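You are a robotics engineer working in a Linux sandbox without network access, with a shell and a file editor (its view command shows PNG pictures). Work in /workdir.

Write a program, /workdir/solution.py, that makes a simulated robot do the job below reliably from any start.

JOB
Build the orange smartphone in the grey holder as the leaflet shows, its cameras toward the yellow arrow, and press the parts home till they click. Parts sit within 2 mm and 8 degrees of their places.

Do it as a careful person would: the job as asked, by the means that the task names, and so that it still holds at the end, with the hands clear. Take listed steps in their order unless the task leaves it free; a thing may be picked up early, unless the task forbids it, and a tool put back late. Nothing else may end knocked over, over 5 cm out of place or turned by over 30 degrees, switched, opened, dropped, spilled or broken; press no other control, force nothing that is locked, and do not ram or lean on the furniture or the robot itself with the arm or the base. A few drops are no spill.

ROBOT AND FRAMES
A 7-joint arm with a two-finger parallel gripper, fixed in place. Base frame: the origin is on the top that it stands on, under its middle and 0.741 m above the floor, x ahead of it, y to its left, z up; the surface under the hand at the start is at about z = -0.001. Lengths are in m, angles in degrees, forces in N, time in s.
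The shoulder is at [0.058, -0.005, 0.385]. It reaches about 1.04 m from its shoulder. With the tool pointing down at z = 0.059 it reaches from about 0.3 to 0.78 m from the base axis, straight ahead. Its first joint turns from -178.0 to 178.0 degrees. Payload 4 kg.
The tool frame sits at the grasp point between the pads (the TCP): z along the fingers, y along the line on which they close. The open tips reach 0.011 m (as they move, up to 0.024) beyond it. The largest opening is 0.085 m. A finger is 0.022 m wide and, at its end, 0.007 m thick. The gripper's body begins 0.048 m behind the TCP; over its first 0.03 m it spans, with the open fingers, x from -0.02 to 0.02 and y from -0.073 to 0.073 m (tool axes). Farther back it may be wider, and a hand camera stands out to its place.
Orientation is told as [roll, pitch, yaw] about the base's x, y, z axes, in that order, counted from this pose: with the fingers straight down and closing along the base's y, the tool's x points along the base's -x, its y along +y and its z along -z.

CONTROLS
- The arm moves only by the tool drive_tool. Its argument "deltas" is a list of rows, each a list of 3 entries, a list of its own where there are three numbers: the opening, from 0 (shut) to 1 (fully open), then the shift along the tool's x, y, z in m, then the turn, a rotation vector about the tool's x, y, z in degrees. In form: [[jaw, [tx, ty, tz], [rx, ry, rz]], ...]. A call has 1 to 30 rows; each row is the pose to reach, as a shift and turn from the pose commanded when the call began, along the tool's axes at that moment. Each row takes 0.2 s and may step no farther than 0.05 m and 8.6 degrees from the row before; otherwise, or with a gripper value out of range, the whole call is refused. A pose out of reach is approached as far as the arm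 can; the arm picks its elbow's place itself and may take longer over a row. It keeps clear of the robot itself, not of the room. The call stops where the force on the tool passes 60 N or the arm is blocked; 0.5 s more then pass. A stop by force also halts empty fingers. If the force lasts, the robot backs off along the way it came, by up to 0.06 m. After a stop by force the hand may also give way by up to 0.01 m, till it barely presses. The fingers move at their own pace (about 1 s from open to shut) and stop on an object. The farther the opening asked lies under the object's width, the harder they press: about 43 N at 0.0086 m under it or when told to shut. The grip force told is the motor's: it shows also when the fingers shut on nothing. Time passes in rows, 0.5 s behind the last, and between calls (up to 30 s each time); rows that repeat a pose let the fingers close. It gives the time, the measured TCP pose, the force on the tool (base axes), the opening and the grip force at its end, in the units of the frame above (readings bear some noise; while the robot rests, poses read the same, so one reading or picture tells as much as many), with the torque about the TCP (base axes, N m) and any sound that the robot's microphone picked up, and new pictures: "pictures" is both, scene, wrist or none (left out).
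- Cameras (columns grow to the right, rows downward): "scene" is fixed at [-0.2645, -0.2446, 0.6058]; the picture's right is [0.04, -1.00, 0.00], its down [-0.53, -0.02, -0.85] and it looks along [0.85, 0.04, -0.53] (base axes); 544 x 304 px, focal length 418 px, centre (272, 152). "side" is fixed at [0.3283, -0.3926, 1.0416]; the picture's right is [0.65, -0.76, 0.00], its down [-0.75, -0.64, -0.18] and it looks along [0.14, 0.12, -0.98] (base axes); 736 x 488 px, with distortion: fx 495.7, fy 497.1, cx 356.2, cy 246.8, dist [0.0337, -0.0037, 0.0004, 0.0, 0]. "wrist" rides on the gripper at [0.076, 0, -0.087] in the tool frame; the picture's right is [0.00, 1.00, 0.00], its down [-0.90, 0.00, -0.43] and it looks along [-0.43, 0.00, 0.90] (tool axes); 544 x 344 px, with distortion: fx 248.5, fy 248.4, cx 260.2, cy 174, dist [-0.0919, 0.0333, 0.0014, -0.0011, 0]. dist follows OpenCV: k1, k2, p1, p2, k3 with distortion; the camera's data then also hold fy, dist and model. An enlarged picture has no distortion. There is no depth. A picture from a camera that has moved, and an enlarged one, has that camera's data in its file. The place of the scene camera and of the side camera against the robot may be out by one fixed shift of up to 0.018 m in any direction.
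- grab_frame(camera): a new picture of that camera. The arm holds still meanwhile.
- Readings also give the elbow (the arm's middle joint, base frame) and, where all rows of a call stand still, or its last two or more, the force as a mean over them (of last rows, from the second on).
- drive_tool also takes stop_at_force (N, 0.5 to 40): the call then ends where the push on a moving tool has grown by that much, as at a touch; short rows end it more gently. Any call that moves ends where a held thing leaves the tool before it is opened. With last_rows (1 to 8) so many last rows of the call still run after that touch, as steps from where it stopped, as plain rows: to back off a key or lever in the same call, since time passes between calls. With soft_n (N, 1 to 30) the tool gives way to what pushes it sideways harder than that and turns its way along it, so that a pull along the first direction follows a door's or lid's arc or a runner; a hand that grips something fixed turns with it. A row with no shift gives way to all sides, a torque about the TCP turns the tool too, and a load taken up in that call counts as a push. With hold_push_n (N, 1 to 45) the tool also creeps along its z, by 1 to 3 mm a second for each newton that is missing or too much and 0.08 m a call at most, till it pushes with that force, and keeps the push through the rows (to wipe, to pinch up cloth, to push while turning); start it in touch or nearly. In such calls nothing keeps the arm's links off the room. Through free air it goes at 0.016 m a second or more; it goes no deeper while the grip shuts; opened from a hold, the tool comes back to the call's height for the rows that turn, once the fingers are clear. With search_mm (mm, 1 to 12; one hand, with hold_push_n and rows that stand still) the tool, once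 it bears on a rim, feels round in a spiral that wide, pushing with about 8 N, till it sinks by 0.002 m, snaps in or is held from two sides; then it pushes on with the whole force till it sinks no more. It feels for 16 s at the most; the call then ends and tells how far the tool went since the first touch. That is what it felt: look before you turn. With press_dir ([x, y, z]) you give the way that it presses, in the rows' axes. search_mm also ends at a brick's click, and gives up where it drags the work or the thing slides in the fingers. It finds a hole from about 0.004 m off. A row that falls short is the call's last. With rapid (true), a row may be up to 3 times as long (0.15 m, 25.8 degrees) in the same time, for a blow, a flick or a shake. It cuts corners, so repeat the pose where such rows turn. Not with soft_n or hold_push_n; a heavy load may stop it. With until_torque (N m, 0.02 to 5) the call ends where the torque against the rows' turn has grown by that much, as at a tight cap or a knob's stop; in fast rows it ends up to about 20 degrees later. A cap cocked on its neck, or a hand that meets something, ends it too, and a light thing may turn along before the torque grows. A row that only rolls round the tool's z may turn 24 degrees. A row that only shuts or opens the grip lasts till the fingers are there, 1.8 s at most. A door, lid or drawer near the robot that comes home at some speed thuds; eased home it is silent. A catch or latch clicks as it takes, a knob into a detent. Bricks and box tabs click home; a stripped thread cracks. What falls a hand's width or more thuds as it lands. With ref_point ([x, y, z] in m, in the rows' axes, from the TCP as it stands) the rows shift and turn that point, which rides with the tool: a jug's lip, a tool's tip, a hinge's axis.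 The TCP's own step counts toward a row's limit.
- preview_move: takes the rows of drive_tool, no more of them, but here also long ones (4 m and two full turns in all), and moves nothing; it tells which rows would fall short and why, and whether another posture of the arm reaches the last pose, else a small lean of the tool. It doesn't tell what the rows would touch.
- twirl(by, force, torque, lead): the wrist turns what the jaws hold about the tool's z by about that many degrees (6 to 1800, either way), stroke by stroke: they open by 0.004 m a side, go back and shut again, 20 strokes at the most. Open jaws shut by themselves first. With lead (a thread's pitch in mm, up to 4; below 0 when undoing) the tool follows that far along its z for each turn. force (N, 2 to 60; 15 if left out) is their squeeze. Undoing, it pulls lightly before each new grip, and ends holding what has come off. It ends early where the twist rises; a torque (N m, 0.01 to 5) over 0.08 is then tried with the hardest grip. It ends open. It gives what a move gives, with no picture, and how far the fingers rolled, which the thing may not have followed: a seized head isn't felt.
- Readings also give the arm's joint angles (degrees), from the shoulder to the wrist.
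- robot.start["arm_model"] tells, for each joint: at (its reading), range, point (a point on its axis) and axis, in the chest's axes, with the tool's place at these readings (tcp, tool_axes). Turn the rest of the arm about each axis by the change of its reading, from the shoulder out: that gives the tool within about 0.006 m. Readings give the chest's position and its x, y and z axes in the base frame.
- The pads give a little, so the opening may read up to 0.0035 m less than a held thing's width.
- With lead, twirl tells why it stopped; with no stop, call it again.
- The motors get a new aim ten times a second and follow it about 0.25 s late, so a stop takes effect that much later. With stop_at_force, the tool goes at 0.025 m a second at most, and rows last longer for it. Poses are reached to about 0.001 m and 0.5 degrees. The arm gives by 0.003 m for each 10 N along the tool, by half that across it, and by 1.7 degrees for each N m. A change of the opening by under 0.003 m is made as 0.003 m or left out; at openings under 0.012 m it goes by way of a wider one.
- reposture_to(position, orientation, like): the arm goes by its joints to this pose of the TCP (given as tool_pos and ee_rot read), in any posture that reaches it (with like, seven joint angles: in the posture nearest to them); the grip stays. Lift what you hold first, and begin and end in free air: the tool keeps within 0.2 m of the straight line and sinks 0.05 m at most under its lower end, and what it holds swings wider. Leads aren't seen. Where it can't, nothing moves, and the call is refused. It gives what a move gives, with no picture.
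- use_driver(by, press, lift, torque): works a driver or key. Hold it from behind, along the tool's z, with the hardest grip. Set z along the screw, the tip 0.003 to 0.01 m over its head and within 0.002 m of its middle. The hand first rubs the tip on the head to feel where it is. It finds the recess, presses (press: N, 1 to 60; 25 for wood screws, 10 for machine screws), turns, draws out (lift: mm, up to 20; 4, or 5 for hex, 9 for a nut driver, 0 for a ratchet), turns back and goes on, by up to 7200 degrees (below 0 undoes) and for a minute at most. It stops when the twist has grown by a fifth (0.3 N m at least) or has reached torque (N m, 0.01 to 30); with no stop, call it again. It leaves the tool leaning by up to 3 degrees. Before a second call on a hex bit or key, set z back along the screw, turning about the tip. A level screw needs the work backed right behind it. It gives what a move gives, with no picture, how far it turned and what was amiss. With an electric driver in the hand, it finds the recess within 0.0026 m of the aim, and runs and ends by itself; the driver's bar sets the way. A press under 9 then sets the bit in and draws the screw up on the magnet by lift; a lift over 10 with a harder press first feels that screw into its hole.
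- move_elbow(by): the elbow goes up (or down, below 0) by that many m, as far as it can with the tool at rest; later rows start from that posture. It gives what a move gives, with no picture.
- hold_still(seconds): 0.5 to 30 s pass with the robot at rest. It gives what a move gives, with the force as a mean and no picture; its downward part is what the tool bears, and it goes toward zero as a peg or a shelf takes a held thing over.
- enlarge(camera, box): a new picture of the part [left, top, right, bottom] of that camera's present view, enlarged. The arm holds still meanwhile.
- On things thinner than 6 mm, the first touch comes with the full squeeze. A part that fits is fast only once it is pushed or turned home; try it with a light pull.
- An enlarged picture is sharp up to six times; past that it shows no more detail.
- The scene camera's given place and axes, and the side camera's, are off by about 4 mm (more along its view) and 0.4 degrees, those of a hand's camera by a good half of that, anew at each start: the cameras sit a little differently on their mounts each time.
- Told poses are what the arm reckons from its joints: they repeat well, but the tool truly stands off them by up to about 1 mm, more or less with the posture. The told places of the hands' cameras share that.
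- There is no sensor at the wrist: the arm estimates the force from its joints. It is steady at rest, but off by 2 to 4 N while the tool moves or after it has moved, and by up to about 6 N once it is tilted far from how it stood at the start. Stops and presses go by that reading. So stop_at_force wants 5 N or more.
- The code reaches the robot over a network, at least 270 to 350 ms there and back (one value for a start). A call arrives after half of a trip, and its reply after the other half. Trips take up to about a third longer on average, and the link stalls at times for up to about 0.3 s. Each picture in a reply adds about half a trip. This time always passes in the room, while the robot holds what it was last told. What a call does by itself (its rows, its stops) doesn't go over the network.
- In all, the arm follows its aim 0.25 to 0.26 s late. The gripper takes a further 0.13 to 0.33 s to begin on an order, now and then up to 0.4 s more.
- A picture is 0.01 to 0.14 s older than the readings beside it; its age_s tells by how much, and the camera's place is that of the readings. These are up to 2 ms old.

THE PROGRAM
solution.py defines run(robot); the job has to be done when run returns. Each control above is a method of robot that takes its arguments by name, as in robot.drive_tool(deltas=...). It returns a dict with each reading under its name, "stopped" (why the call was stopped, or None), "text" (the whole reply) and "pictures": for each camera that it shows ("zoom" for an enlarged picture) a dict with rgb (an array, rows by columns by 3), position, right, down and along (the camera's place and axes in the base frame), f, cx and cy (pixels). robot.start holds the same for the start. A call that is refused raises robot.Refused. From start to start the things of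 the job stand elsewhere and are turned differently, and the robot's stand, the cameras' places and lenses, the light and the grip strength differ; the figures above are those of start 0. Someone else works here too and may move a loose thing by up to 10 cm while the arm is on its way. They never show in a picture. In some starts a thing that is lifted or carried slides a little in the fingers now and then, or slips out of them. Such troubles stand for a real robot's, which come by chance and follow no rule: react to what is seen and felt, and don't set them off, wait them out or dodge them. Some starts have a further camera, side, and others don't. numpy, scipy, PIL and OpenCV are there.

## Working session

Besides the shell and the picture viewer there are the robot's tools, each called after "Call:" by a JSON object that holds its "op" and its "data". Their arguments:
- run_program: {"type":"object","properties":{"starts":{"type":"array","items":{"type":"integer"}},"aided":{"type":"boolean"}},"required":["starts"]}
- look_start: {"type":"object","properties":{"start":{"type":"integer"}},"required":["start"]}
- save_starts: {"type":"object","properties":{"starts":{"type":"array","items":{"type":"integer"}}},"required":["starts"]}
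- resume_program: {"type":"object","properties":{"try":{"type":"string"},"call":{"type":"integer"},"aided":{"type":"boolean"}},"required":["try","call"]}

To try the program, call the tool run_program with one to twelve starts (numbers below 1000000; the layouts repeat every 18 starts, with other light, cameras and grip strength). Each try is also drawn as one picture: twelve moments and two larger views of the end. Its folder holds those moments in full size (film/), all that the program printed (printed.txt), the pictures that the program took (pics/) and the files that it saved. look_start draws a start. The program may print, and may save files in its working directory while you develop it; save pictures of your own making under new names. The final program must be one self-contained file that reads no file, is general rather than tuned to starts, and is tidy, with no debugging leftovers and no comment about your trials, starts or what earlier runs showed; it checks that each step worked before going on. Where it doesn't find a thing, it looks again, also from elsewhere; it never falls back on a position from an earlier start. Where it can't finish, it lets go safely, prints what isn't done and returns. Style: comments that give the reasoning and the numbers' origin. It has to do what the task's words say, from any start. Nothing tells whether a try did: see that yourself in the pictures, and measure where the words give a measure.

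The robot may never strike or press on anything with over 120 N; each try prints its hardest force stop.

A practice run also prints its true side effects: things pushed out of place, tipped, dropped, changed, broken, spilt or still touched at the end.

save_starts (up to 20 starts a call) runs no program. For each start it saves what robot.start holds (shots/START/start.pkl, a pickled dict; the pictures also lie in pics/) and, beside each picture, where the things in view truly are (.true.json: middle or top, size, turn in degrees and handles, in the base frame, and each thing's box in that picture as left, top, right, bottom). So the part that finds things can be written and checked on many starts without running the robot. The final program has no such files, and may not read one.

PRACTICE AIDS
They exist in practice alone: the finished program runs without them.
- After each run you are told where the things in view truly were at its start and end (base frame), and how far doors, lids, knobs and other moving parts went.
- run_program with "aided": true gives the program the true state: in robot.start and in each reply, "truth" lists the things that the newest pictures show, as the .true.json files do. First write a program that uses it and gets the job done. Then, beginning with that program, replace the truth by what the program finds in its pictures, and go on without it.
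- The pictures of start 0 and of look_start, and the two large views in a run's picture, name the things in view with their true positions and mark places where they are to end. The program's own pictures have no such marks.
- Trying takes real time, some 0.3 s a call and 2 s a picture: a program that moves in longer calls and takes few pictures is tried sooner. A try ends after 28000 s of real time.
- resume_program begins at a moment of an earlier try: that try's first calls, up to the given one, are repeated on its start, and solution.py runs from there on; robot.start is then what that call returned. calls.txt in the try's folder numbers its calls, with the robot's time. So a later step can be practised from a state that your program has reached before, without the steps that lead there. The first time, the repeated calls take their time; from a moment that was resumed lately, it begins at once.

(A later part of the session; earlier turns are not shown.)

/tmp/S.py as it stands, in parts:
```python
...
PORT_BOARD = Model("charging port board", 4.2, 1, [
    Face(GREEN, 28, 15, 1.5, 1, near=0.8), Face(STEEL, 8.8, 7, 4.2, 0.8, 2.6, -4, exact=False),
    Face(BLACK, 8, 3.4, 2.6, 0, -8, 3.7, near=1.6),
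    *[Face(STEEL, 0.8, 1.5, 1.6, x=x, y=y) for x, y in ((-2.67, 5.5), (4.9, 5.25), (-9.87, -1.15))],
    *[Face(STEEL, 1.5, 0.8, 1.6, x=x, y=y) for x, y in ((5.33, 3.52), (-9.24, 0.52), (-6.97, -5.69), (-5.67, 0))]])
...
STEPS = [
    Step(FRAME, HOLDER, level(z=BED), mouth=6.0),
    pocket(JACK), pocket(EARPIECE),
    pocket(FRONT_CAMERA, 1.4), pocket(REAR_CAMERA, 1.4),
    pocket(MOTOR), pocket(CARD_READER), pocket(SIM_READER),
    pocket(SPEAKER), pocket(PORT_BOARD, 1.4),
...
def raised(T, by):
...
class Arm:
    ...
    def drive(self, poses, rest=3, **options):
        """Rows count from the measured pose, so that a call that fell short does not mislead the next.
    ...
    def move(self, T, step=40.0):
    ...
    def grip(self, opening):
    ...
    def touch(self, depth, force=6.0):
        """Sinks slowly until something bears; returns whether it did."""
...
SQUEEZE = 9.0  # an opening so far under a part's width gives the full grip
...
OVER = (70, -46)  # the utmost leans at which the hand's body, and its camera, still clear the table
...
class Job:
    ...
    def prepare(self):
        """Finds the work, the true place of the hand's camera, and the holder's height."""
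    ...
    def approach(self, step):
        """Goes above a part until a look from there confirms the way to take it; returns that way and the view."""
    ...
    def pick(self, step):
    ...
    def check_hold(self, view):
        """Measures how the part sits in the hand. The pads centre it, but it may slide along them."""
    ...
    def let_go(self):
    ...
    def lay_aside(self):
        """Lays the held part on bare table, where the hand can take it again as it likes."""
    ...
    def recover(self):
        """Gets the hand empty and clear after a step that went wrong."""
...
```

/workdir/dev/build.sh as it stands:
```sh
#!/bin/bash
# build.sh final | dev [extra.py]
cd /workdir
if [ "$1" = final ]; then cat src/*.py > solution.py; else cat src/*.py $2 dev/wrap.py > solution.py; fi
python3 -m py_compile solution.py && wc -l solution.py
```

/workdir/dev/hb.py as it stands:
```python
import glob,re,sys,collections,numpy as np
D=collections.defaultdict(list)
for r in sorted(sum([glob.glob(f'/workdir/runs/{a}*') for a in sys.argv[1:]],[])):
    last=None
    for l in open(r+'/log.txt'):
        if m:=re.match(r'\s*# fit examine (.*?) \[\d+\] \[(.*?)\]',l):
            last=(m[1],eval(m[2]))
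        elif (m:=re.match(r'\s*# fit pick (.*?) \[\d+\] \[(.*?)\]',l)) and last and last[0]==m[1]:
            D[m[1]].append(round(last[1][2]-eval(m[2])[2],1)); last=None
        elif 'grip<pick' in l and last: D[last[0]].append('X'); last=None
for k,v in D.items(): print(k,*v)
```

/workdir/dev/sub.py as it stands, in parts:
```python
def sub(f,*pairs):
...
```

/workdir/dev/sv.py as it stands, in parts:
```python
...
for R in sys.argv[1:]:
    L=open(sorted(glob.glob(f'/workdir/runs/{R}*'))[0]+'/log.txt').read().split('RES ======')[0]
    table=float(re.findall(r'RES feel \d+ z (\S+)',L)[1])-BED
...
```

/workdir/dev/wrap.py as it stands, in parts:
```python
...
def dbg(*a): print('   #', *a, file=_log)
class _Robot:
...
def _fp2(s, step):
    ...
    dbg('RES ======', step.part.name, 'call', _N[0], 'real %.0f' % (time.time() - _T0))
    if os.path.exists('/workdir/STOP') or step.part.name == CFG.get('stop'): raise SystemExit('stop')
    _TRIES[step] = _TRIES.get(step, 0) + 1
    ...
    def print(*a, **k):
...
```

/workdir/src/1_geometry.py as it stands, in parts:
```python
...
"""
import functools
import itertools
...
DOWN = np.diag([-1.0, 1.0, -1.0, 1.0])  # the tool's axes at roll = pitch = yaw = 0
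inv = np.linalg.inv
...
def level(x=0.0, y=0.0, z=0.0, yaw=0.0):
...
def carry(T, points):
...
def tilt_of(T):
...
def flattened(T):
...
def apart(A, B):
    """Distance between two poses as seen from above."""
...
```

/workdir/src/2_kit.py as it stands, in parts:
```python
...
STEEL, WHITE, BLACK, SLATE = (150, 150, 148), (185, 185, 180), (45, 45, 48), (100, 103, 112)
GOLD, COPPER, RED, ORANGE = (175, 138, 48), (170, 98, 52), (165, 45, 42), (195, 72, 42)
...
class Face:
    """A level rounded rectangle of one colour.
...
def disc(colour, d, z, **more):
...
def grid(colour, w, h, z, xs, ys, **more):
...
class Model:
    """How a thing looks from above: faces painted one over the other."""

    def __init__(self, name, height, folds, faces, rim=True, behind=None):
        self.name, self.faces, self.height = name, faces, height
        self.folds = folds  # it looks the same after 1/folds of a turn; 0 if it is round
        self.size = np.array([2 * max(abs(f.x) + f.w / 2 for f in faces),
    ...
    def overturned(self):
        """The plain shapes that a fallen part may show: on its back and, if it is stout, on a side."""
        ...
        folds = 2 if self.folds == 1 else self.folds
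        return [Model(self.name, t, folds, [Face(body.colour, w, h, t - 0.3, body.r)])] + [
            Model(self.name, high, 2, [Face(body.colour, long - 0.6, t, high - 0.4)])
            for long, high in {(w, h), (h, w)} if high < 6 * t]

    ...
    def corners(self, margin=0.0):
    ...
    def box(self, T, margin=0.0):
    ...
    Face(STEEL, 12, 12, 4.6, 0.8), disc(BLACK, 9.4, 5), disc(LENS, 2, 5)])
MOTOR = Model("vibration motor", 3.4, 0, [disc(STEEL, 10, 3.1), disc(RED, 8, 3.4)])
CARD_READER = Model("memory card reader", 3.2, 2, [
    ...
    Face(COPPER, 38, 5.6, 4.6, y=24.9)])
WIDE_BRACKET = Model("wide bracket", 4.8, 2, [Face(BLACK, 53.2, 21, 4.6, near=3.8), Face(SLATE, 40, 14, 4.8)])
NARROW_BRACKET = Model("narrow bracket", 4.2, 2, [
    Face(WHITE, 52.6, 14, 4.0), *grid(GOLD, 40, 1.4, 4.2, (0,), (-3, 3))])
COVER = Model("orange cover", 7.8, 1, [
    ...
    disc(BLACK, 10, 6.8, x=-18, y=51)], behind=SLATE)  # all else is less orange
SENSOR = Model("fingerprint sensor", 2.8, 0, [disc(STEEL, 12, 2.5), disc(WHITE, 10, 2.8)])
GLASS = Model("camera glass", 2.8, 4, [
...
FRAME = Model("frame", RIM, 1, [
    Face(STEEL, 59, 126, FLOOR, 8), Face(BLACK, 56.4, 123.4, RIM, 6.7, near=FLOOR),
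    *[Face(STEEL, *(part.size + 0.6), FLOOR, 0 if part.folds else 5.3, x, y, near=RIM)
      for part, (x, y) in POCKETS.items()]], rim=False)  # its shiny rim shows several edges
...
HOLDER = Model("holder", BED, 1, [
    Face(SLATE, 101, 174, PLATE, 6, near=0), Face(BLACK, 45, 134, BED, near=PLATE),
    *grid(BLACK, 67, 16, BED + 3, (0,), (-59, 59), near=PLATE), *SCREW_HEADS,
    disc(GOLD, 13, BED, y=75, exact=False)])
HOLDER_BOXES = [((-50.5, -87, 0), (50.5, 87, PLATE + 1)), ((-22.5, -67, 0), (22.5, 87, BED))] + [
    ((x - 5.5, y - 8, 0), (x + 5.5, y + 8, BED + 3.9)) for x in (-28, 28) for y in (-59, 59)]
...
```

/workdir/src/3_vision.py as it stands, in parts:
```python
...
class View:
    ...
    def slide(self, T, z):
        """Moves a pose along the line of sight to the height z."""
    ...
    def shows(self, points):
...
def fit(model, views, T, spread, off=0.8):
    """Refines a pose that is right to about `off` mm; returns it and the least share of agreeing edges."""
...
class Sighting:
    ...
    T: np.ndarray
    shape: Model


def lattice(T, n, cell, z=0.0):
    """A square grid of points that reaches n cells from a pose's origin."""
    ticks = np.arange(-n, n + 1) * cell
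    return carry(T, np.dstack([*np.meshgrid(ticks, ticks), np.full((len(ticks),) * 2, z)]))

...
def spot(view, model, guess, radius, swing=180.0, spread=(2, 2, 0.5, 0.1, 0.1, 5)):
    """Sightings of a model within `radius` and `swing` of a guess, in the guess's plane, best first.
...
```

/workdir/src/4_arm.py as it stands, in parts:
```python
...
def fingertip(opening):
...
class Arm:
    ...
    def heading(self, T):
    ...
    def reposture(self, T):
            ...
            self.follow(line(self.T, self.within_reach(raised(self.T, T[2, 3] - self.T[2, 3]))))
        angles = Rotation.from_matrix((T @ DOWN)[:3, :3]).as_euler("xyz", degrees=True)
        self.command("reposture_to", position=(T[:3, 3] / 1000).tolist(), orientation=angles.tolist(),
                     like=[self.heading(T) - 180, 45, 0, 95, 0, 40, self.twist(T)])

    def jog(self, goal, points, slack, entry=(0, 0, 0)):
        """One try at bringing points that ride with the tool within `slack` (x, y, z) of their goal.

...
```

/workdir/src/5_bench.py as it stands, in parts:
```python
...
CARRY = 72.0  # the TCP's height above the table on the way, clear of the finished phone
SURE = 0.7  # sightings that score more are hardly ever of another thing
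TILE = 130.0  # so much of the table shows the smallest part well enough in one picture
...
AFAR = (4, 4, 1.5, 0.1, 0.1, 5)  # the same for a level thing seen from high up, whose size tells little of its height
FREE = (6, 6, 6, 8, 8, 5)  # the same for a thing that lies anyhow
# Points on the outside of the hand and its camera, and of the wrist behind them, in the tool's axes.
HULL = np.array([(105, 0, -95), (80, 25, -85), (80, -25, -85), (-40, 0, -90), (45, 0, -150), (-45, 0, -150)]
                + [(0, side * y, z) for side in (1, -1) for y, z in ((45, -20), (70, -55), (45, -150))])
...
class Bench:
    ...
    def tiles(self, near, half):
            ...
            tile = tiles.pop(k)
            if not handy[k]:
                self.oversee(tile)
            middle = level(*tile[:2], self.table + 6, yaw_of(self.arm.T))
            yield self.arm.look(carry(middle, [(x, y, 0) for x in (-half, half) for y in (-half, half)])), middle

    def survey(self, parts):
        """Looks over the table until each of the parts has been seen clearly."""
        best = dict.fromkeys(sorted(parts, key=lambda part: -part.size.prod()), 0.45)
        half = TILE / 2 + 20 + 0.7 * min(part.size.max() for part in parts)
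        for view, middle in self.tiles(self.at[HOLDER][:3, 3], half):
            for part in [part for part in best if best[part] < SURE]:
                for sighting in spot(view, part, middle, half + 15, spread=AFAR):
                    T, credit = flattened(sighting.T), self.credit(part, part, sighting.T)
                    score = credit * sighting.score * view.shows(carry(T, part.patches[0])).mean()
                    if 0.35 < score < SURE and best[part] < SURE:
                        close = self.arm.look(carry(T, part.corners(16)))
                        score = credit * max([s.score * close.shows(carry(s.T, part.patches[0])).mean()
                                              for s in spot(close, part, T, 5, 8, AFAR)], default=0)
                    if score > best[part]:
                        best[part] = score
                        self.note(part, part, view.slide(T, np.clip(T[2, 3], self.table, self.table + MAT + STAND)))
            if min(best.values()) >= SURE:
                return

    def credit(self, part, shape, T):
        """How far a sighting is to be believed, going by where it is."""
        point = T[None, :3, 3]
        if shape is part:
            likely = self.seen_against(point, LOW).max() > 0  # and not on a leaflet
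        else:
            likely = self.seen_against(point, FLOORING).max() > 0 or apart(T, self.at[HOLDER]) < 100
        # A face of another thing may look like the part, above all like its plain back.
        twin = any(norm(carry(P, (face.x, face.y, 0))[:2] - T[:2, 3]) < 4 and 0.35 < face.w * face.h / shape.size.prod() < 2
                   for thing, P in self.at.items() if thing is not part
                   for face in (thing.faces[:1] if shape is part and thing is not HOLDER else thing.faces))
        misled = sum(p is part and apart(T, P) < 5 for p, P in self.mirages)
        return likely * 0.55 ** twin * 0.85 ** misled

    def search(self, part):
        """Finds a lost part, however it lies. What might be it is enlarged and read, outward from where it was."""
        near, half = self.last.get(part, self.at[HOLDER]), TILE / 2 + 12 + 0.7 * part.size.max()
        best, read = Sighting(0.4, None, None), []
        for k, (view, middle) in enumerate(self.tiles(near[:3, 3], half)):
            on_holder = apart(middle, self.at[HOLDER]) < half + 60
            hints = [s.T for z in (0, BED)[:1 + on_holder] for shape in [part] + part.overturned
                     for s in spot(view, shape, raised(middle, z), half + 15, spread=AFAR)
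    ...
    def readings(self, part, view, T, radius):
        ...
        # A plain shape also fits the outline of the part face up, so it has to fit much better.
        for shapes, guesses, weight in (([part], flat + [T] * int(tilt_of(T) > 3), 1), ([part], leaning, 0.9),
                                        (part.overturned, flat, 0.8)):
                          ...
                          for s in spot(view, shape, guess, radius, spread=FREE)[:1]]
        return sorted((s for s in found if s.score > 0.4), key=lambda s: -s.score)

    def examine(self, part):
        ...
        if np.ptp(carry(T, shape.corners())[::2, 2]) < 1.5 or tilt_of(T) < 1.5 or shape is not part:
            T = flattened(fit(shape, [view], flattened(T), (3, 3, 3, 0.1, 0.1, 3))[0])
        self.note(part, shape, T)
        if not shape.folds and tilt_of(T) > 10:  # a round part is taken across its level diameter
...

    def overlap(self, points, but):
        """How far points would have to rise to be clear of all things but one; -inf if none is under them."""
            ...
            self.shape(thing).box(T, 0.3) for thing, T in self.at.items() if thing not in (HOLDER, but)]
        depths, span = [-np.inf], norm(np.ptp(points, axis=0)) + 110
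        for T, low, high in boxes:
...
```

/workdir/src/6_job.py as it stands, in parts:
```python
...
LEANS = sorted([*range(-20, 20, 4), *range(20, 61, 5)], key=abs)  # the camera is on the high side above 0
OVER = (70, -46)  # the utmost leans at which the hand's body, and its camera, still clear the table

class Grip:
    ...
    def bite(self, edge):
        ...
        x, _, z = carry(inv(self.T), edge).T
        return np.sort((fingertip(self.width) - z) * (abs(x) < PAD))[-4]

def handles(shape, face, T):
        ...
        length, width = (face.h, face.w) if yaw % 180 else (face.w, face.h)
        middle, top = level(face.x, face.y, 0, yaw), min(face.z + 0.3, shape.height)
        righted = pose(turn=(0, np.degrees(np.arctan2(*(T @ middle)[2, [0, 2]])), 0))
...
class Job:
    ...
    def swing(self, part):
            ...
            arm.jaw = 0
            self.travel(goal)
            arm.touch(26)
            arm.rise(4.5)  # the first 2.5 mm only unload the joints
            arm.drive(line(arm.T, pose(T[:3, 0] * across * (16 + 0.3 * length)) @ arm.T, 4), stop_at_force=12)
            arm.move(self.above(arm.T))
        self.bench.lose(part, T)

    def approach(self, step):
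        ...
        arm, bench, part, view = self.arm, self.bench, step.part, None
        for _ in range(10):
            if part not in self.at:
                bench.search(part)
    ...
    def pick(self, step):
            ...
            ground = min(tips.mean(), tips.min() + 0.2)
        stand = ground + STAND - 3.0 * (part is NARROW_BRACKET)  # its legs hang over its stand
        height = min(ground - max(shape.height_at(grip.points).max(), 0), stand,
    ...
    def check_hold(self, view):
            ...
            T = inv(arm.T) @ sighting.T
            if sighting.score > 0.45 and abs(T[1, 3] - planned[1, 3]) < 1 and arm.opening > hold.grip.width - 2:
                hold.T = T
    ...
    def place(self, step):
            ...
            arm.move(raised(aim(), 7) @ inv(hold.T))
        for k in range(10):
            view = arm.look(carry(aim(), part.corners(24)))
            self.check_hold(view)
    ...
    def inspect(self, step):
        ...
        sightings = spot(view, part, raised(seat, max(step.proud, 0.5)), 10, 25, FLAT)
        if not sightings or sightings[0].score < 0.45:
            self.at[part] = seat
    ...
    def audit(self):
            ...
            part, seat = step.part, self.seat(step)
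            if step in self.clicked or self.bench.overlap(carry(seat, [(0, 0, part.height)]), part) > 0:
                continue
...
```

View /tmp/m.png

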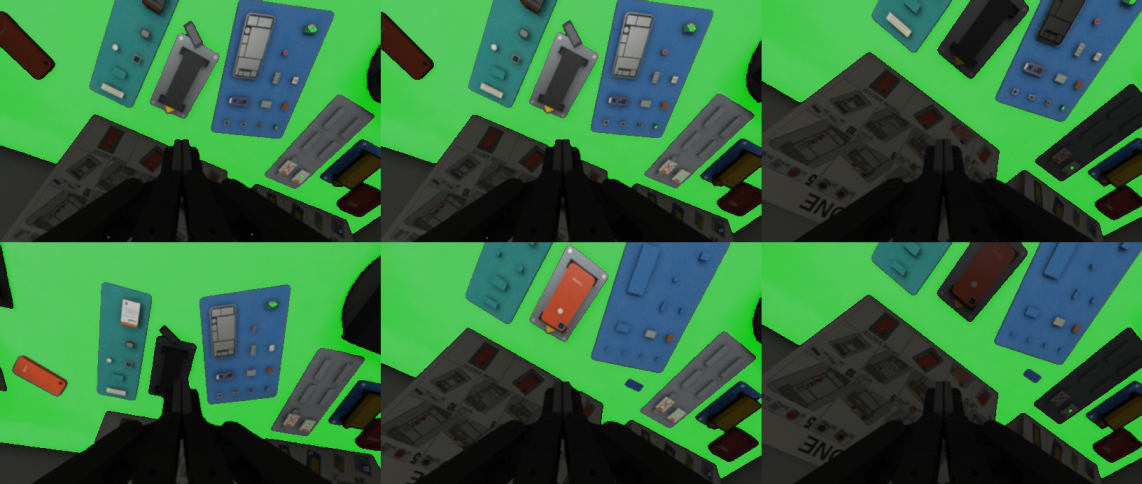

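```bash
cd /workdir && python3 - <<'E'
exec(open('dev/sub.py').read())
sub('src/2_kit.py',
'def __init__(self, name, height, folds, faces, rim=True, behind=None):\n        self.name, self.faces, self.height = name, faces, height\n',
'def __init__(self, name, height, folds, faces, rim=True, behind=None, legs=0.0):\n        self.name, self.faces, self.height = name, faces, height\n        self.legs = legs  # a bracket is a thin plate on two legs of this height, at its ends along x\n',
'''        return [Model(self.name, t, folds, [Face(body.colour, w, h, t - 0.3, body.r)])] + [
            Model(self.name, high, 2, [Face(body.colour, long - 0.6, t, high - 0.4)])
            for long, high in {(w, h), (h, w)} if high < 6 * t]''',
'''        return [Model(self.name, t, folds, [Face(body.colour, w, h, t - self.legs - 0.3, body.r)], legs=self.legs)] + [
            Model(self.name, high, 2, [Face(body.colour, long - 0.6, t, high - 0.4)])
            for long, high in {(w, h), (h, w)} if high < 4.5 * t]''',
'[disc(STEEL, 10, 3.1), disc(RED, 8, 3.4)]','[disc(STEEL, 9.9, 3.1), disc(RED, 8, 3.4)]',
'[disc(STEEL, 12, 2.5), disc(WHITE, 10, 2.8)]','[disc(STEEL, 11.8, 2.5), disc(WHITE, 10, 2.8)]',
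'WIDE_BRACKET = Model("wide bracket", 4.8, 2, [Face(BLACK, 53.2, 21, 4.6, near=3.8), Face(SLATE, 40, 14, 4.8)])',
'WIDE_BRACKET = Model("wide bracket", 4.8, 2, [\n    Face(BLACK, 53.2, 21, 4.6, near=3.8), Face(SLATE, 40, 14, 4.8)], legs=3.6)',
'*grid(GOLD, 40, 1.4, 4.2, (0,), (-3, 3))])','*grid(GOLD, 40, 1.4, 4.2, (0,), (-3, 3))], legs=3.0)')
sub('src/4_arm.py',
('        angles = Rotation.from_matrix((T @ DOWN)','    def jog'),
'''        angles = Rotation.from_matrix((T @ DOWN)[:3, :3]).as_euler("xyz", degrees=True)
        with contextlib.suppress(self.robot.Refused):  # the posture that the arm has may still do
            self.read(self.robot.reposture_to(position=(T[:3, 3] / 1000).tolist(), orientation=angles.tolist(),
                                              like=[self.heading(T) - 180, 45, 0, 95, 0, 40, self.twist(T)]))

''')
sub('src/1_geometry.py','import functools','import contextlib\nimport functools')
sub('src/5_bench.py',
'(80, -25, -85), (-40, 0, -90),','(80, -25, -85), (-51, 0, -78),',
('    def survey(self','    def search('),
'''    def survey(self, parts):
        """Looks over the table until each of the parts has been seen clearly."""
        best = dict.fromkeys(sorted(parts, key=lambda part: -part.size.prod()), LIKELY)
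        half = TILE / 2 + 20 + 0.7 * min(part.size.max() for part in parts)
        for view, middle in self.tiles(self.at[HOLDER][:3, 3], half):
            for sighting in (s for part in best if best[part] < SURE for s in spot(view, part, middle, half + 15, spread=AFAR)):
                part, z = sighting.shape, np.clip(sighting.T[2, 3], self.table, self.table + MAT + STAND)
                T = view.slide(flattened(sighting.T), z)
                # The holder's screws and the frame's pockets look like small parts, and these like each other.
                if not self.may_lie_at(T, LOW) or part.size.max() < 30 and not self.vacant(T[:3, 3], 0, *parts):
                    continue
                rivals = [p for p in parts if p is part or p in self.at and apart(self.at[p], T) < 4]
                score, bar = sighting.seen_in(view), max(best[p] for p in rivals)
                if score > 0.35 and (score < SURE or len(rivals) > 1) and bar < 0.9:
                    close = self.arm.look(carry(T, part.corners(16)))
                    score = max([s.seen_in(close) for s in spot(close, part, T, 5, 8, AFAR)], default=0)
                if score > bar:
                    for rival in rivals:
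                        best[rival] = LIKELY
                        self.at.pop(rival, None)
                    best[part] = score
                    self.note(part, part, T)
            if min(best.values()) >= SURE:
                return

    def may_lie_at(self, T, layer):
        """Rules out the pictures on the leaflets, and with FLOORING also other people's things."""
        return self.seen_against(T[None, :3, 3], layer).max() > 0 or apart(T, self.at[HOLDER]) < 100

    def credit(self, part, shape, T):
        """How far a sighting is to be believed, going by where it is."""
        # The top of another thing may look like the part; any patch of one colour may look like its plain back.
        patches = [(P @ level(face.x, face.y), face.w * face.h) for thing, P in self.at.items()
                   if thing is not part and apart(T, P) < 100 and (thing in (HOLDER, FRAME) or not self.covered(thing))
                   for face in (thing.faces[:1] if shape is part and thing is not HOLDER else thing.faces)]
        if shape is not part:
            patches += [(P @ level(*np.add(low, high) / 2), np.subtract(high, low)[:2].prod()) for P, low, high in self.fixtures()]
        twin = any(apart(T, P) < 5 and 0.35 < area / shape.size.prod() < 2 for P, area in patches)
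        misled = sum(p is part and apart(T, P) < 5 for p, P in self.mirages)
        return self.may_lie_at(T, LOW if shape is part else FLOORING) * 0.55 ** twin * 0.85 ** misled

''',
'SURE = 0.7  # sightings that score more are hardly ever of another thing',
'LIKELY, SURE = 0.45, 0.7  # the least score of a thing that is partly hidden, and the most that another thing gets',
('        for shapes, guesses, weight in','        return sorted((s for s in found'),
'''        for shapes, guesses, spread, weight in (
                ([part], flat + [T] * int(tilt_of(T) > 3), FREE, 1), ([part], leaning, FREE, 0.9),
                (part.overturned[:1], flat, FREE, 0.8), (part.overturned[1:], flat, LEVEL, 0.75)):
            if not any(s.score > SURE for s in found):
                found += [Sighting(s.score * weight, s.T, shape) for shape in shapes for guess in guesses
                          for s in spot(view, shape, guess, radius, spread=spread)[:1]]
''',
'FREE = (6, 6, 6, 8, 8, 5)','LEVEL = (4, 4, 4, 0.1, 0.1, 5)  # the same for a level thing seen from close by\nFREE = (6, 6, 6, 8, 8, 5)',
'''            T = flattened(fit(shape, [view], flattened(T), (3, 3, 3, 0.1, 0.1, 3))[0])
''','''            T = flattened(fit(shape, [view], flattened(T), LEVEL)[0])
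            T = view.slide(T, max(T[2, 3], self.table))
''',
('    def overlap(self','        depths, span'),
'''    def fixtures(self):
        return [(self.at[HOLDER], low, high) for low, high in HOLDER_BOXES] + list(self.stands.values())

    def covered(self, part):
        return self.overlap(carry(self.at[part], [(0, 0, part.height)]), part) > 0

    def overlap(self, points, but):
        """How far points would have to rise to be clear of all things but one; -inf if none is under them."""
        boxes = self.fixtures() + [self.shape(thing).box(T, 0.3) for thing, T in self.at.items() if thing not in (HOLDER, but)]
''',
'''            if not handy[k]:
                self.oversee(tile)
''','''            if not handy[k]:
                try:
                    self.oversee(tile)
                except Trouble as trouble:
                    print(f"{trouble}; looking elsewhere")
                    continue
''')
sub('src/3_vision.py','''    shape: Model

''','''    shape: Model

    def seen_in(self, view):
        """The score, less the share of the thing that is out of sight."""
        return self.score * view.shows(carry(self.T, self.shape.patches[0])).mean()

''')
sub('src/6_job.py','OVER = (70, -46)','OVER = (65, -48)',
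'''        return np.sort((fingertip(self.width) - z) * (abs(x) < PAD))[-4]''',
'''        inside = (PAD - abs(x)) * (1 if abs(self.lean) > 30 else 9)  # a pad that leans far bites with its side
        return np.sort(np.minimum(fingertip(self.width) - z, inside + 1.4 * (inside > 0)))[-4]''',
'''        middle, top = level(face.x, face.y, 0, yaw), min(face.z + 0.3, shape.height)''',
'''        middle, top = level(face.x, face.y, 0, yaw), min(face.z + 0.3 + shape.legs * bool(yaw % 180), shape.height)''',
'''            self.travel(goal)
            view = bench.examine(part)
''','''            self.travel(goal)
            T, shape = self.at[part], bench.shape(part)
            view = bench.examine(part)
            moved = abs(carry(inv(T) @ self.at[part], shape.corners()) - shape.corners()).max()
            if hold and k > 1 and bench.shape(part) is shape and moved < k + 1:  # two ways may be equally good
                return hold, view
''','''        for _ in range(10):
            if part not in self.at:''','''        for k in range(10):
            if part not in self.at:''',
'''            if step in self.clicked or self.bench.overlap(carry(seat, [(0, 0, part.height)]), part) > 0:''',
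'''            if step in self.clicked or self.bench.covered(part):''',
'stand = ground + STAND - 3.0 * (part is NARROW_BRACKET)  # its legs hang over its stand','stand = ground + STAND - part.legs * (shape is part)  # legs hang over a stand')
s=open('src/6_job.py').read().replace('score > 0.45','score > LIKELY').replace('score < 0.45','score < LIKELY'); open('src/6_job.py','w').write(s)
E
cd dev && python3 t.py
```

```text
headphone jack 90 0 0 True 0.1s | 
earpiece 90 0 0 True 0.1s | 
front camera 0 -6.5 0 True 0.1s | 
rear camera 0 0 0 True 0.3s | (12, 0, 0, 0, 0.0, True)(np.float64(12.0), 90, 0, 0, 0.0, False)(np.float64(11.4), -90, -8.5, 0, 55.0, False)
vibration motor 90 0 0 True 0.1s | 
memory card reader 90 0 0 True 0.1s | 
sim reader 90 0 0 True 0.1s | 
loudspeaker -90 0 0 True 0.1s | 
charging port board 0 0 0 True 0.1s | (8.8, 90, -7.5, 0, 0.0, True)(np.float64(28.0), 90, 0, 0, 0.0, False)(np.float64(27.4), -90, -8.9, 0, 55.0, False)
main board 90 0 0 True 0.1s | 
large shield 90 0 0 True 0.1s | 
small shield 0 -5.5 0 True 0.1s | 
battery -90 -8.0 -12 True 0.2s | 
wide bracket -90 0 0 True 0.3s | 
narrow bracket -90 2.75 0 True 0.1s | 
orange cover 90 0 0 True 0.1s | 
fingerprint sensor 0 0 0 True 0.1s | (11.8, 0, 0, 0, 0.0, True)(np.float64(11.8), 0, 0, 0, 0.0, False)(np.float64(11.200000000000001), -90, -9.6, 4, 55.0, False)
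camera glass 0 0 0 True 0.1s | 
```

```bash
cd /workdir && cat > dev/x13.py <<'E'

def run(robot):
    import os
    n = int(os.getcwd().split('start')[-1])
    job = Job(robot); arm, bench = job.arm, job.bench
    job.prepare()
    if n in (13, 7): return thin(job)
    group = {3: 0, 5: 1, 9: 2, 12: 0, 4: 1, 10: 2}[n]
    fake = [None]; ex = bench.examine
    def examine(part):
        v = ex(part)
        if fake[0] is part and bench.shape(part) is part: bench.note(part, part.overturned[0], job.at[part])
        return v
    bench.examine = examine
    for step in STEPS[::-1][group::3]:
        part, seq = step.part, []
        dbg('RES ======', part.name, 'call', _N[0])
        phase = 0
        for k in range(12):
            if os.path.exists('/workdir/STOP'): return
            try:
                if job.hold or arm.stopped: job.recover()
                fake[0] = part if phase == 1 else None
                if phase == 2:
                    job.approach(step)
                    if bench.shape(part) is part and tilt_of(job.at[part]) < 5: seq.append('UP'); break
                job.pick(step); h = job.hold
                seq.append(f'{_N[0]}:{"ubss"[([part] + part.overturned).index(bench.shape(part))]}{h.grip.lean}>{h.release:.0f}')
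                job.lay_aside()
                if phase == 0: phase = 1
                elif h.release == OVER[1]: phase = 2
            except Trouble as t:
                seq.append(f'{_N[0]}!' + str(t)[4:34]); dbg('>>>', t)
        dbg('TEST', part.name, *seq)
    print('\n' * 30)

def thin(job):
    global SQUEEZE
    arm = job.arm; grip = arm.grip; pre = [0]
    def g(o):
        if o < arm.opening - 3.8 and arm.jaw < job.hold.grip.width + 2 and pre[0]: arm.drive([raised(arm.T, -pre[0])])
        grip(o)
    arm.grip = g
    for step in STEPS[::-1]:
        if step.part.height > 3.9 and step.part is not PORT_BOARD: continue
        seq = []
        for k, (pre[0], SQUEEZE) in enumerate([(0, 9)] + [(0, 9), (0, 3), (4, 9), (4, 3)] * 2):
            if os.path.exists('/workdir/STOP'): return
            try:
                if job.hold or arm.stopped: job.recover()
                job.tried = []
                job.pick(step); arm.grip(job.hold.grip.width - 9)
                if k:
                    job.check_hold(arm.look(carry(arm.T @ job.hold.T, step.part.corners(10))))
                    arm.move(raised(arm.T, job.bench.table + 6 - (arm.T @ job.hold.T)[2, 3]) @ level(yaw=0 if k != 4 else 90 * np.sign(arm.twist(arm.T)))); arm.touch(12); job.let_go()
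                else: job.lay_aside()
                seq.append('ok')
            except Trouble as t: seq.append(f'{_N[0]}!{pre[0]},{SQUEEZE}' + str(t)[4:24]); dbg('>>>', t)
        dbg('TEST', step.part.name, *seq)
    print('\n' * 30)
E
echo '{}' > dev/cfg.json; rm -f STOP; dev/build.sh dev dev/x13.py
```

```text
1708 solution.py
```

Call:
{"op": "run_program", "data": {"starts": [3,5,9,13,7]}}

```text
start 3: the program ran to its end; ended at 3801 s after 1043 calls; force stops 2, the hardest at 60 N; side effects: none; picture: runs/032_start3/film.png
truly, at the start (base frame, m): small phone frame middle [0.315, 0.206, 0.004], turned -117.0 degrees; phone earpiece middle [0.489, 0.153, 0.004], turned -117.0 degrees; headphone jack middle [0.529, 0.233, 0.005], turned -117.0 degrees; sim reader middle [0.397, 0.248, 0.004], turned -117.0 degrees; memory card reader middle [0.418, 0.289, 0.004], turned -117.0 degrees; phone loudspeaker middle [0.309, -0.073, 0.005], turned -123.0 degrees; rear camera middle [0.469, 0.111, 0.005], turned -117.0 degrees; front camera middle [0.51, 0.194, 0.005], turned -117.0 degrees; small main board middle [0.423, 0.154, 0.004], turned -117.0 degrees; large shield middle [0.454, 0.217, 0.004], turned -117.0 degrees; small shield middle [0.477, 0.262, 0.004], turned -117.0 degrees; charging port board middle [0.32, 0.329, 0.005], turned -117.0 degrees; small phone battery middle [0.242, -0.038, 0.005], turned -123.0 degrees; wide board bracket middle [0.491, -0.055, -0.006], turned -138.0 degrees; narrow antenna bracket middle [0.422, -0.174, 0.002], turned -123.0 degrees; orange phone cover middle [0.222, -0.208, -0.005], turned 74.0 degrees
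truly, at the end (base frame, m): small phone frame middle [0.175, -0.287, -0.007], turned 50.0 degrees; phone earpiece middle [0.489, 0.152, 0.004], turned -116.0 degrees; headphone jack middle [0.529, 0.233, 0.005], turned -116.0 degrees; sim reader middle [0.397, 0.248, 0.004], turned -116.0 degrees; memory card reader middle [0.417, 0.289, 0.004], turned -116.0 degrees; phone loudspeaker middle [0.311, -0.075, 0.005], turned -123.0 degrees; rear camera middle [0.469, 0.111, 0.005], turned -116.0 degrees; small main board middle [0.423, 0.154, 0.004], turned -116.0 degrees; large shield middle [0.454, 0.217, 0.004], turned -116.0 degrees; small shield middle [0.598, 0.166, -0.007], turned -48.0 degrees; charging port board middle [0.322, 0.39, -0.006], turned -177.0 degrees; small phone battery middle [0.245, -0.039, 0.005], turned -123.0 degrees; wide board bracket middle [0.491, -0.055, -0.006], turned -138.0 degrees; narrow antenna bracket middle [0.298, -0.27, -0.006], turned 179.0 degrees; orange phone cover middle [0.221, -0.208, -0.005], turned 75.0 degrees; camera glass middle [0.374, -0.269, -0.007], turned 176.0 degrees
calls 1043 real 3733 cpu 1474

start 5: the program ran to its end; ended at 5869 s after 1879 calls; force stops 0; side effects: none; picture: runs/032_start5/film.png
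truly, at the start (base frame, m): small phone frame middle [0.406, 0.135, 0.009], turned -123.0 degrees; phone earpiece middle [0.573, 0.062, 0.009], turned -123.0 degrees; headphone jack middle [0.622, 0.137, 0.01], turned -123.0 degrees; sim reader middle [0.493, 0.167, 0.009], turned -123.0 degrees; memory card reader middle [0.518, 0.206, 0.009], turned -123.0 degrees; vibration motor middle [0.447, 0.197, 0.009], turned -123.0 degrees; phone loudspeaker middle [0.268, -0.075, 0.01], turned -137.0 degrees; rear camera middle [0.548, 0.023, 0.01], turned -123.0 degrees; front camera middle [0.598, 0.1, 0.01], turned -123.0 degrees; small main board middle [0.508, 0.071, 0.009], turned -123.0 degrees; large shield middle [0.546, 0.13, 0.009], turned -123.0 degrees; small shield middle [0.573, 0.172, 0.009], turned -123.0 degrees; charging port board middle [0.425, 0.256, 0.01], turned -123.0 degrees; small phone battery middle [0.211, -0.025, 0.01], turned -137.0 degrees; wide board bracket middle [0.229, 0.088, -0.001], turned -169.0 degrees; narrow antenna bracket middle [0.354, -0.2, 0.007], turned -137.0 degrees
truly, at the end (base frame, m): 
calls 1879 real 6042 cpu 2551

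start 9: the program ran to its end; ended at 2424 s after 877 calls; force stops 0; side effects: none; picture: runs/032_start9/film.png
truly, at the start (base frame, m): small phone frame middle [0.449, 0.058, 0.011], turned -137.0 degrees; phone earpiece middle [0.595, -0.052, 0.011], turned -137.0 degrees; headphone jack middle [0.66, 0.01, 0.012], turned -137.0 degrees; sim reader middle [0.541, 0.069, 0.011], turned -137.0 degrees; memory card reader middle [0.574, 0.1, 0.011], turned -137.0 degrees; vibration motor middle [0.503, 0.109, 0.011], turned -137.0 degrees; phone loudspeaker middle [0.254, -0.109, 0.012], turned -128.0 degrees; rear camera middle [0.561, -0.084, 0.012], turned -137.0 degrees; front camera middle [0.628, -0.021, 0.012], turned -137.0 degrees; small main board middle [0.533, -0.028, 0.011], turned -137.0 degrees; large shield middle [0.584, 0.02, 0.011], turned -137.0 degrees; small shield middle [0.62, 0.055, 0.011], turned -137.0 degrees; charging port board middle [0.496, 0.171, 0.012], turned -137.0 degrees; small phone battery middle [0.19, -0.069, 0.012], turned -128.0 degrees; wide board bracket middle [0.462, -0.058, 0.008], turned 90.0 degrees; narrow antenna bracket middle [0.359, -0.218, 0.009], turned -128.0 degrees
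truly, at the end (base frame, m): small phone frame middle [0.449, 0.058, 0.011], turned -137.0 degrees; phone earpiece middle [0.595, -0.052, 0.011], turned -137.0 degrees; headphone jack middle [0.458, 0.265, 0.001], turned -121.0 degrees; sim reader middle [0.408, 0.192, 0.0], turned -122.0 degrees; memory card reader middle [0.574, 0.1, 0.011], turned -137.0 degrees; vibration motor middle [0.503, 0.109, 0.011], turned -137.0 degrees; phone loudspeaker middle [0.253, -0.109, 0.012], turned -127.0 degrees; rear camera middle [0.34, 0.072, 0.001], turned -79.0 degrees; front camera middle [0.628, -0.021, 0.012], turned -137.0 degrees; small main board middle [0.373, 0.25, 0.0], turned -106.0 degrees; large shield middle [0.584, 0.02, 0.011], turned -137.0 degrees; small shield middle [0.62, 0.055, 0.011], turned -137.0 degrees; charging port board middle [0.496, 0.171, 0.012], turned -137.0 degrees; small phone battery middle [0.323, 0.134, 0.001], turned -16.0 degrees; wide board bracket middle [0.462, -0.058, 0.008], turned 90.0 degrees; narrow antenna bracket middle [0.359, -0.218, 0.009], turned -128.0 degrees
calls 877 real 2064 cpu 566

start 13: the program ran to its end; ended at 4125 s after 1860 calls; force stops 0; side effects: none; picture: runs/032_start13/film.png
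truly, at the start (base frame, m): small phone frame middle [0.378, 0.108, 0.007], turned -112.0 degrees; phone earpiece middle [0.556, 0.069, 0.007], turned -112.0 degrees; headphone jack middle [0.59, 0.152, 0.007], turned -112.0 degrees; sim reader middle [0.457, 0.156, 0.007], turned -112.0 degrees; memory card reader middle [0.474, 0.199, 0.007], turned -112.0 degrees; vibration motor middle [0.406, 0.176, 0.007], turned -112.0 degrees; phone loudspeaker middle [0.289, -0.111, 0.007], turned -125.0 degrees; rear camera middle [0.539, 0.026, 0.008], turned -112.0 degrees; front camera middle [0.573, 0.111, 0.007], turned -112.0 degrees; small main board middle [0.49, 0.065, 0.006], turned -112.0 degrees; large shield middle [0.516, 0.13, 0.007], turned -112.0 degrees; small shield middle [0.535, 0.176, 0.007], turned -112.0 degrees; charging port board middle [0.373, 0.23, 0.007], turned -112.0 degrees; small phone battery middle [0.224, -0.074, 0.007], turned -125.0 degrees; wide board bracket middle [0.301, -0.327, -0.004], turned 101.0 degrees; narrow antenna bracket middle [0.4, -0.214, 0.004], turned -125.0 degrees
truly, at the end (base frame, m): small phone frame middle [0.318, 0.368, -0.002], turned -180.0 degrees; phone earpiece middle [0.515, -0.051, -0.004], turned -83.0 degrees; headphone jack middle [0.59, 0.152, 0.007], turned -112.0 degrees; sim reader middle [0.349, 0.31, -0.004], turned -175.0 degrees; memory card reader middle [0.304, 0.271, -0.004], turned 172.0 degrees; vibration motor middle [0.303, 0.312, -0.004], turned -92.0 degrees; phone loudspeaker middle [0.283, -0.12, 0.006], turned -100.0 degrees; rear camera middle [0.539, 0.026, 0.008], turned -112.0 degrees; front camera middle [0.574, 0.111, 0.007], turned -112.0 degrees; small main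 board middle [0.238, 0.207, -0.005], turned 23.0 degrees; large shield middle [0.288, 0.221, -0.004], turned -178.0 degrees; small shield middle [0.405, 0.308, -0.004], turned 179.0 degrees; charging port board middle [0.286, 0.296, -0.004], turned 5.0 degrees; small phone battery middle [0.227, -0.076, 0.007], turned -125.0 degrees; wide board bracket middle [0.301, -0.327, -0.004], turned 101.0 degrees; narrow antenna bracket middle [0.404, -0.217, 0.004], turned -125.0 degrees
calls 1860 real 3779 cpu 969

start 7: the program ran to its end; ended at 3051 s after 1612 calls; force stops 0; side effects: none; picture: runs/032_start7/film.png
truly, at the start (base frame, m): small phone frame middle [0.394, -0.125, 0.005], turned -54.0 degrees; phone earpiece middle [0.522, 0.006, 0.005], turned -54.0 degrees; headphone jack middle [0.468, 0.078, 0.005], turned -54.0 degrees; sim reader middle [0.395, -0.033, 0.004], turned -54.0 degrees; memory card reader middle [0.368, 0.004, 0.004], turned -54.0 degrees; vibration motor middle [0.351, -0.066, 0.005], turned -54.0 degrees; phone loudspeaker middle [0.596, -0.332, 0.005], turned -55.0 degrees; rear camera middle [0.549, -0.032, 0.005], turned -54.0 degrees; front camera middle [0.494, 0.043, 0.005], turned -54.0 degrees; small main board middle [0.49, -0.053, 0.004], turned -54.0 degrees; large shield middle [0.448, 0.004, 0.004], turned -54.0 degrees; small shield middle [0.419, 0.044, 0.004], turned -54.0 degrees; charging port board middle [0.288, -0.065, 0.005], turned -54.0 degrees; small phone battery middle [0.539, -0.38, 0.005], turned -55.0 degrees; wide board bracket middle [0.453, -0.272, -0.006], turned -25.0 degrees; narrow antenna bracket middle [0.732, -0.263, 0.002], turned -55.0 degrees
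truly, at the end (base frame, m): small phone frame middle [0.393, -0.35, -0.005], turned 8.0 degrees; phone earpiece middle [0.626, -0.053, -0.006], turned -41.0 degrees; headphone jack middle [0.468, 0.078, 0.005], turned -54.0 degrees; sim reader middle [0.508, -0.145, -0.007], turned 34.0 degrees; memory card reader middle [0.306, -0.22, -0.007], turned -3.0 degrees; vibration motor middle [0.307, -0.263, -0.006], turned 173.0 degrees; phone loudspeaker middle [0.597, -0.332, 0.005], turned -55.0 degrees; rear camera middle [0.549, -0.032, 0.005], turned -54.0 degrees; front camera middle [0.494, 0.043, 0.005], turned -54.0 degrees; small main board middle [0.369, -0.276, -0.007], turned -95.0 degrees; large shield middle [0.265, -0.178, -0.007], turned -18.0 degrees; small shield middle [0.465, -0.187, -0.007], turned -12.0 degrees; charging port board middle [0.263, -0.263, -0.006], turned -87.0 degrees; small phone battery middle [0.539, -0.381, 0.005], turned -55.0 degrees; wide board bracket middle [0.453, -0.272, -0.006], turned -25.0 degrees; narrow antenna bracket middle [0.732, -0.264, 0.002], turned -55.0 degrees
calls 1612 real 2442 cpu 274
```

```bash
cd /workdir; for r in runs/032*; do echo $r; grep -h "TEST\|RES survey" $r/log.txt | sed 's/ *# TEST//; s/arm stopped in row/stop/g; s/ok ok ok ok ok ok ok ok ok/9ok/' | cut -c1-330; done
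```

```text
runs/032_start13
   # RES survey 9 missing [] cpu 3
   # RES survey 151 missing [] cpu 39
 camera glass 9ok
 fingerprint sensor 309!0,9fingers missed the f 333!0,9fingers missed the f 345!0,3fingers missed the f 360!4,9fingers missed the f 374!4,3stop 1 385!0,9fingers missed the f 397!0,3fingers missed the f 409!4,9fingers missed the f 424!4,3stop 1
 small shield 9ok
 large shield 9ok
 main board 9ok
 charging port board ok ok 934!0,3stop 1 ok ok 974!0,9stop 1 982!0,3stop 1 ok 1009!4,3stop 7
 sim reader 9ok
 memory card reader 1158!0,9memory card reader i 1205!0,9memory card reader i 1363!0,3hand met something ok ok ok ok ok ok
 vibration motor ok 1486!0,9fingers missed the v 1495!0,3fingers missed the v 1505!4,9fingers missed the v 1518!4,3fingers missed the v 1528!0,9fingers missed the v ok ok ok
 earpiece 9ok
 frame ok 1739!0,9stop 1 ok ok ok ok ok ok ok
runs/032_start3
   # RES survey 9 missing [] cpu 3
   # RES survey 98 missing [] cpu 35
 camera glass 106:u0>0 126:b0>0 128!stop 3: the held 142:b0>0 162:b65>-48 178:b0>0 200:b65>-48 UP
 narrow bracket 217:u0>0 234:b0>2 235!stop 1: the held 242!narrow bracket is not where it 256:b0>0 272:b65>-48 290:b65>-48 307:b0>0 322:b65>-48 337:b0>0 353:b65>-48 378:b65>-48 398:b65>-48
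 small shield 412:u0>0 426:b0>0 438:b0>0 450:b0>0 462:b0>0 474:b0>0 487:b0>0 500:b0>0 514:b0>0 528:b0>0 543:b0>0 558:b0>0
 charging port board 571:u0>0 583!fingers missed the charging po 593!fingers missed the charging po 603!fingers missed the charging po 614!stop 1: the forc 627!stop 1: the held 637!stop 1: the forc 646!fingers missed the charging po 656!fingers missed the charging po 665!fingers missed the charging po 675!fingers missed the char
 memory card reader 689!memory card reader is not wher 732!e is no way to take the memory 752!e is no way to take the memory 772!e is no way to take the memory 795!e is no way to take the memory 805!memory card reader is not wher 845!e is no way to take the memory 865!e is no way to take the memory 885!e is no way to take the me
 front camera 956:u0>0 974:b65>-48 982!front camera is not where it w UP
 frame 996:u0>0 1010:b0>0 1027:b65>-48 1034!frame is not where it was UP
runs/032_start5
   # RES survey 15 missing [] cpu 3
   # RES survey 88 missing [] cpu 33
 fingerprint sensor 108!fingers missed the fingerprint 131!fingers missed the fingerprint 147!fingers missed the fingerprint 165!fingers missed the fingerprint 177!fingers missed the fingerprint 191!fingers missed the fingerprint 242!fingers missed the fingerprint 255!fingers missed the fingerprint 268!fingers missed the fingerp
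 wide bracket 311:u-12>-12 330:b65>-48 345!fingers missed the wide bracke 358!fingers missed the wide bracke 371!fingers missed the wide bracke 382!fingers missed the wide bracke 393!fingers missed the wide bracke 406!fingers missed the wide bracke 420!fingers missed the wide bracke 438:b0>0 458!fingers missed the wide bracke 47
 large shield 629!e is no way to take the large  809!e is no way to take the large  969!e is no way to take the large  1122!stop 5: the arm  1314!e is no way to take the large  1547!fingers missed the large shiel 1559!fingers missed the large shiel 1570!hand met something 1574!hand met something 1577!hand met something 1581!hand
 loudspeaker 1595:u25>25 1607:b0>0 1624:b65>-48 1643:b65>-48 UP
 vibration motor 1660:u0>0 1675:b0>0 1693:b0>0 1710:b0>0 1726:b0>0 1743:b0>0 1757:b0>0 1771:b0>0 1785:b0>0 1801:b0>0 1816:b0>0 1830:b0>0
 earpiece 1843:u0>0 1855:b0>0 1869:b65>-48 UP
runs/032_start7
   # RES survey 9 missing [] cpu 3
   # RES survey 97 missing [] cpu 40
 camera glass ok ok ok 147!4,9stop 1 170!4,3camera glass does no ok ok ok ok
 fingerprint sensor ok ok 270!0,3stop 1 ok 302!4,3stop 2 ok ok ok ok
 small shield 9ok
 large shield 9ok
 main board ok ok ok ok 711!4,3stop 6 ok 752!0,3stop 1 ok ok
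 charging port board 798!0,9stop 1 820!0,9hand met something 839!0,3charging port board  856!4,9charging port board  869!4,3fingers missed the c 881!0,9charging port board  896!0,3stop 1 909!4,9charging port board  926!4,3charging port board 
 sim reader 9ok
 memory card reader 9ok
 vibration motor 9ok
 earpiece 9ok
 frame 9ok
runs/032_start9
   # RES survey 9 missing [] cpu 3
   # RES survey 140 missing [] cpu 33
 orange cover 149:u0>0 162:b0>0 176:b65>-48 183!orange cover is not where it w 208!e is no way to take the orange 228!e is no way to take the orange 251!e is no way to take the orange 286!e is no way to take the orange 321!e is no way to take the orange 356!e is no way to take the orange 391!e is no way to take the orange 426!e 
 battery 435:u-20>-20 448:b0>0 449!stop 13: the hel 463:b-4>-7 480:b65>-48 497:b65>-48 UP
 main board 515:u0>0 531:b0>0 543!stop 1: the held 556:b0>0 570:b0>0 583:b0>0 605:b0>0 623!fingers missed the main board 634:b0>0 653:b0>0 668:b0>0 682:b0>0
 sim reader 695:u0>0 717:b65>-48 UP
 rear camera 736:u0>0 749:b0>0 764:b65>-48 UP
 headphone jack 783:u0>0 796:b0>0 813:b65>-48 842!e is no way to take the headph 867:u0>25 UP
```

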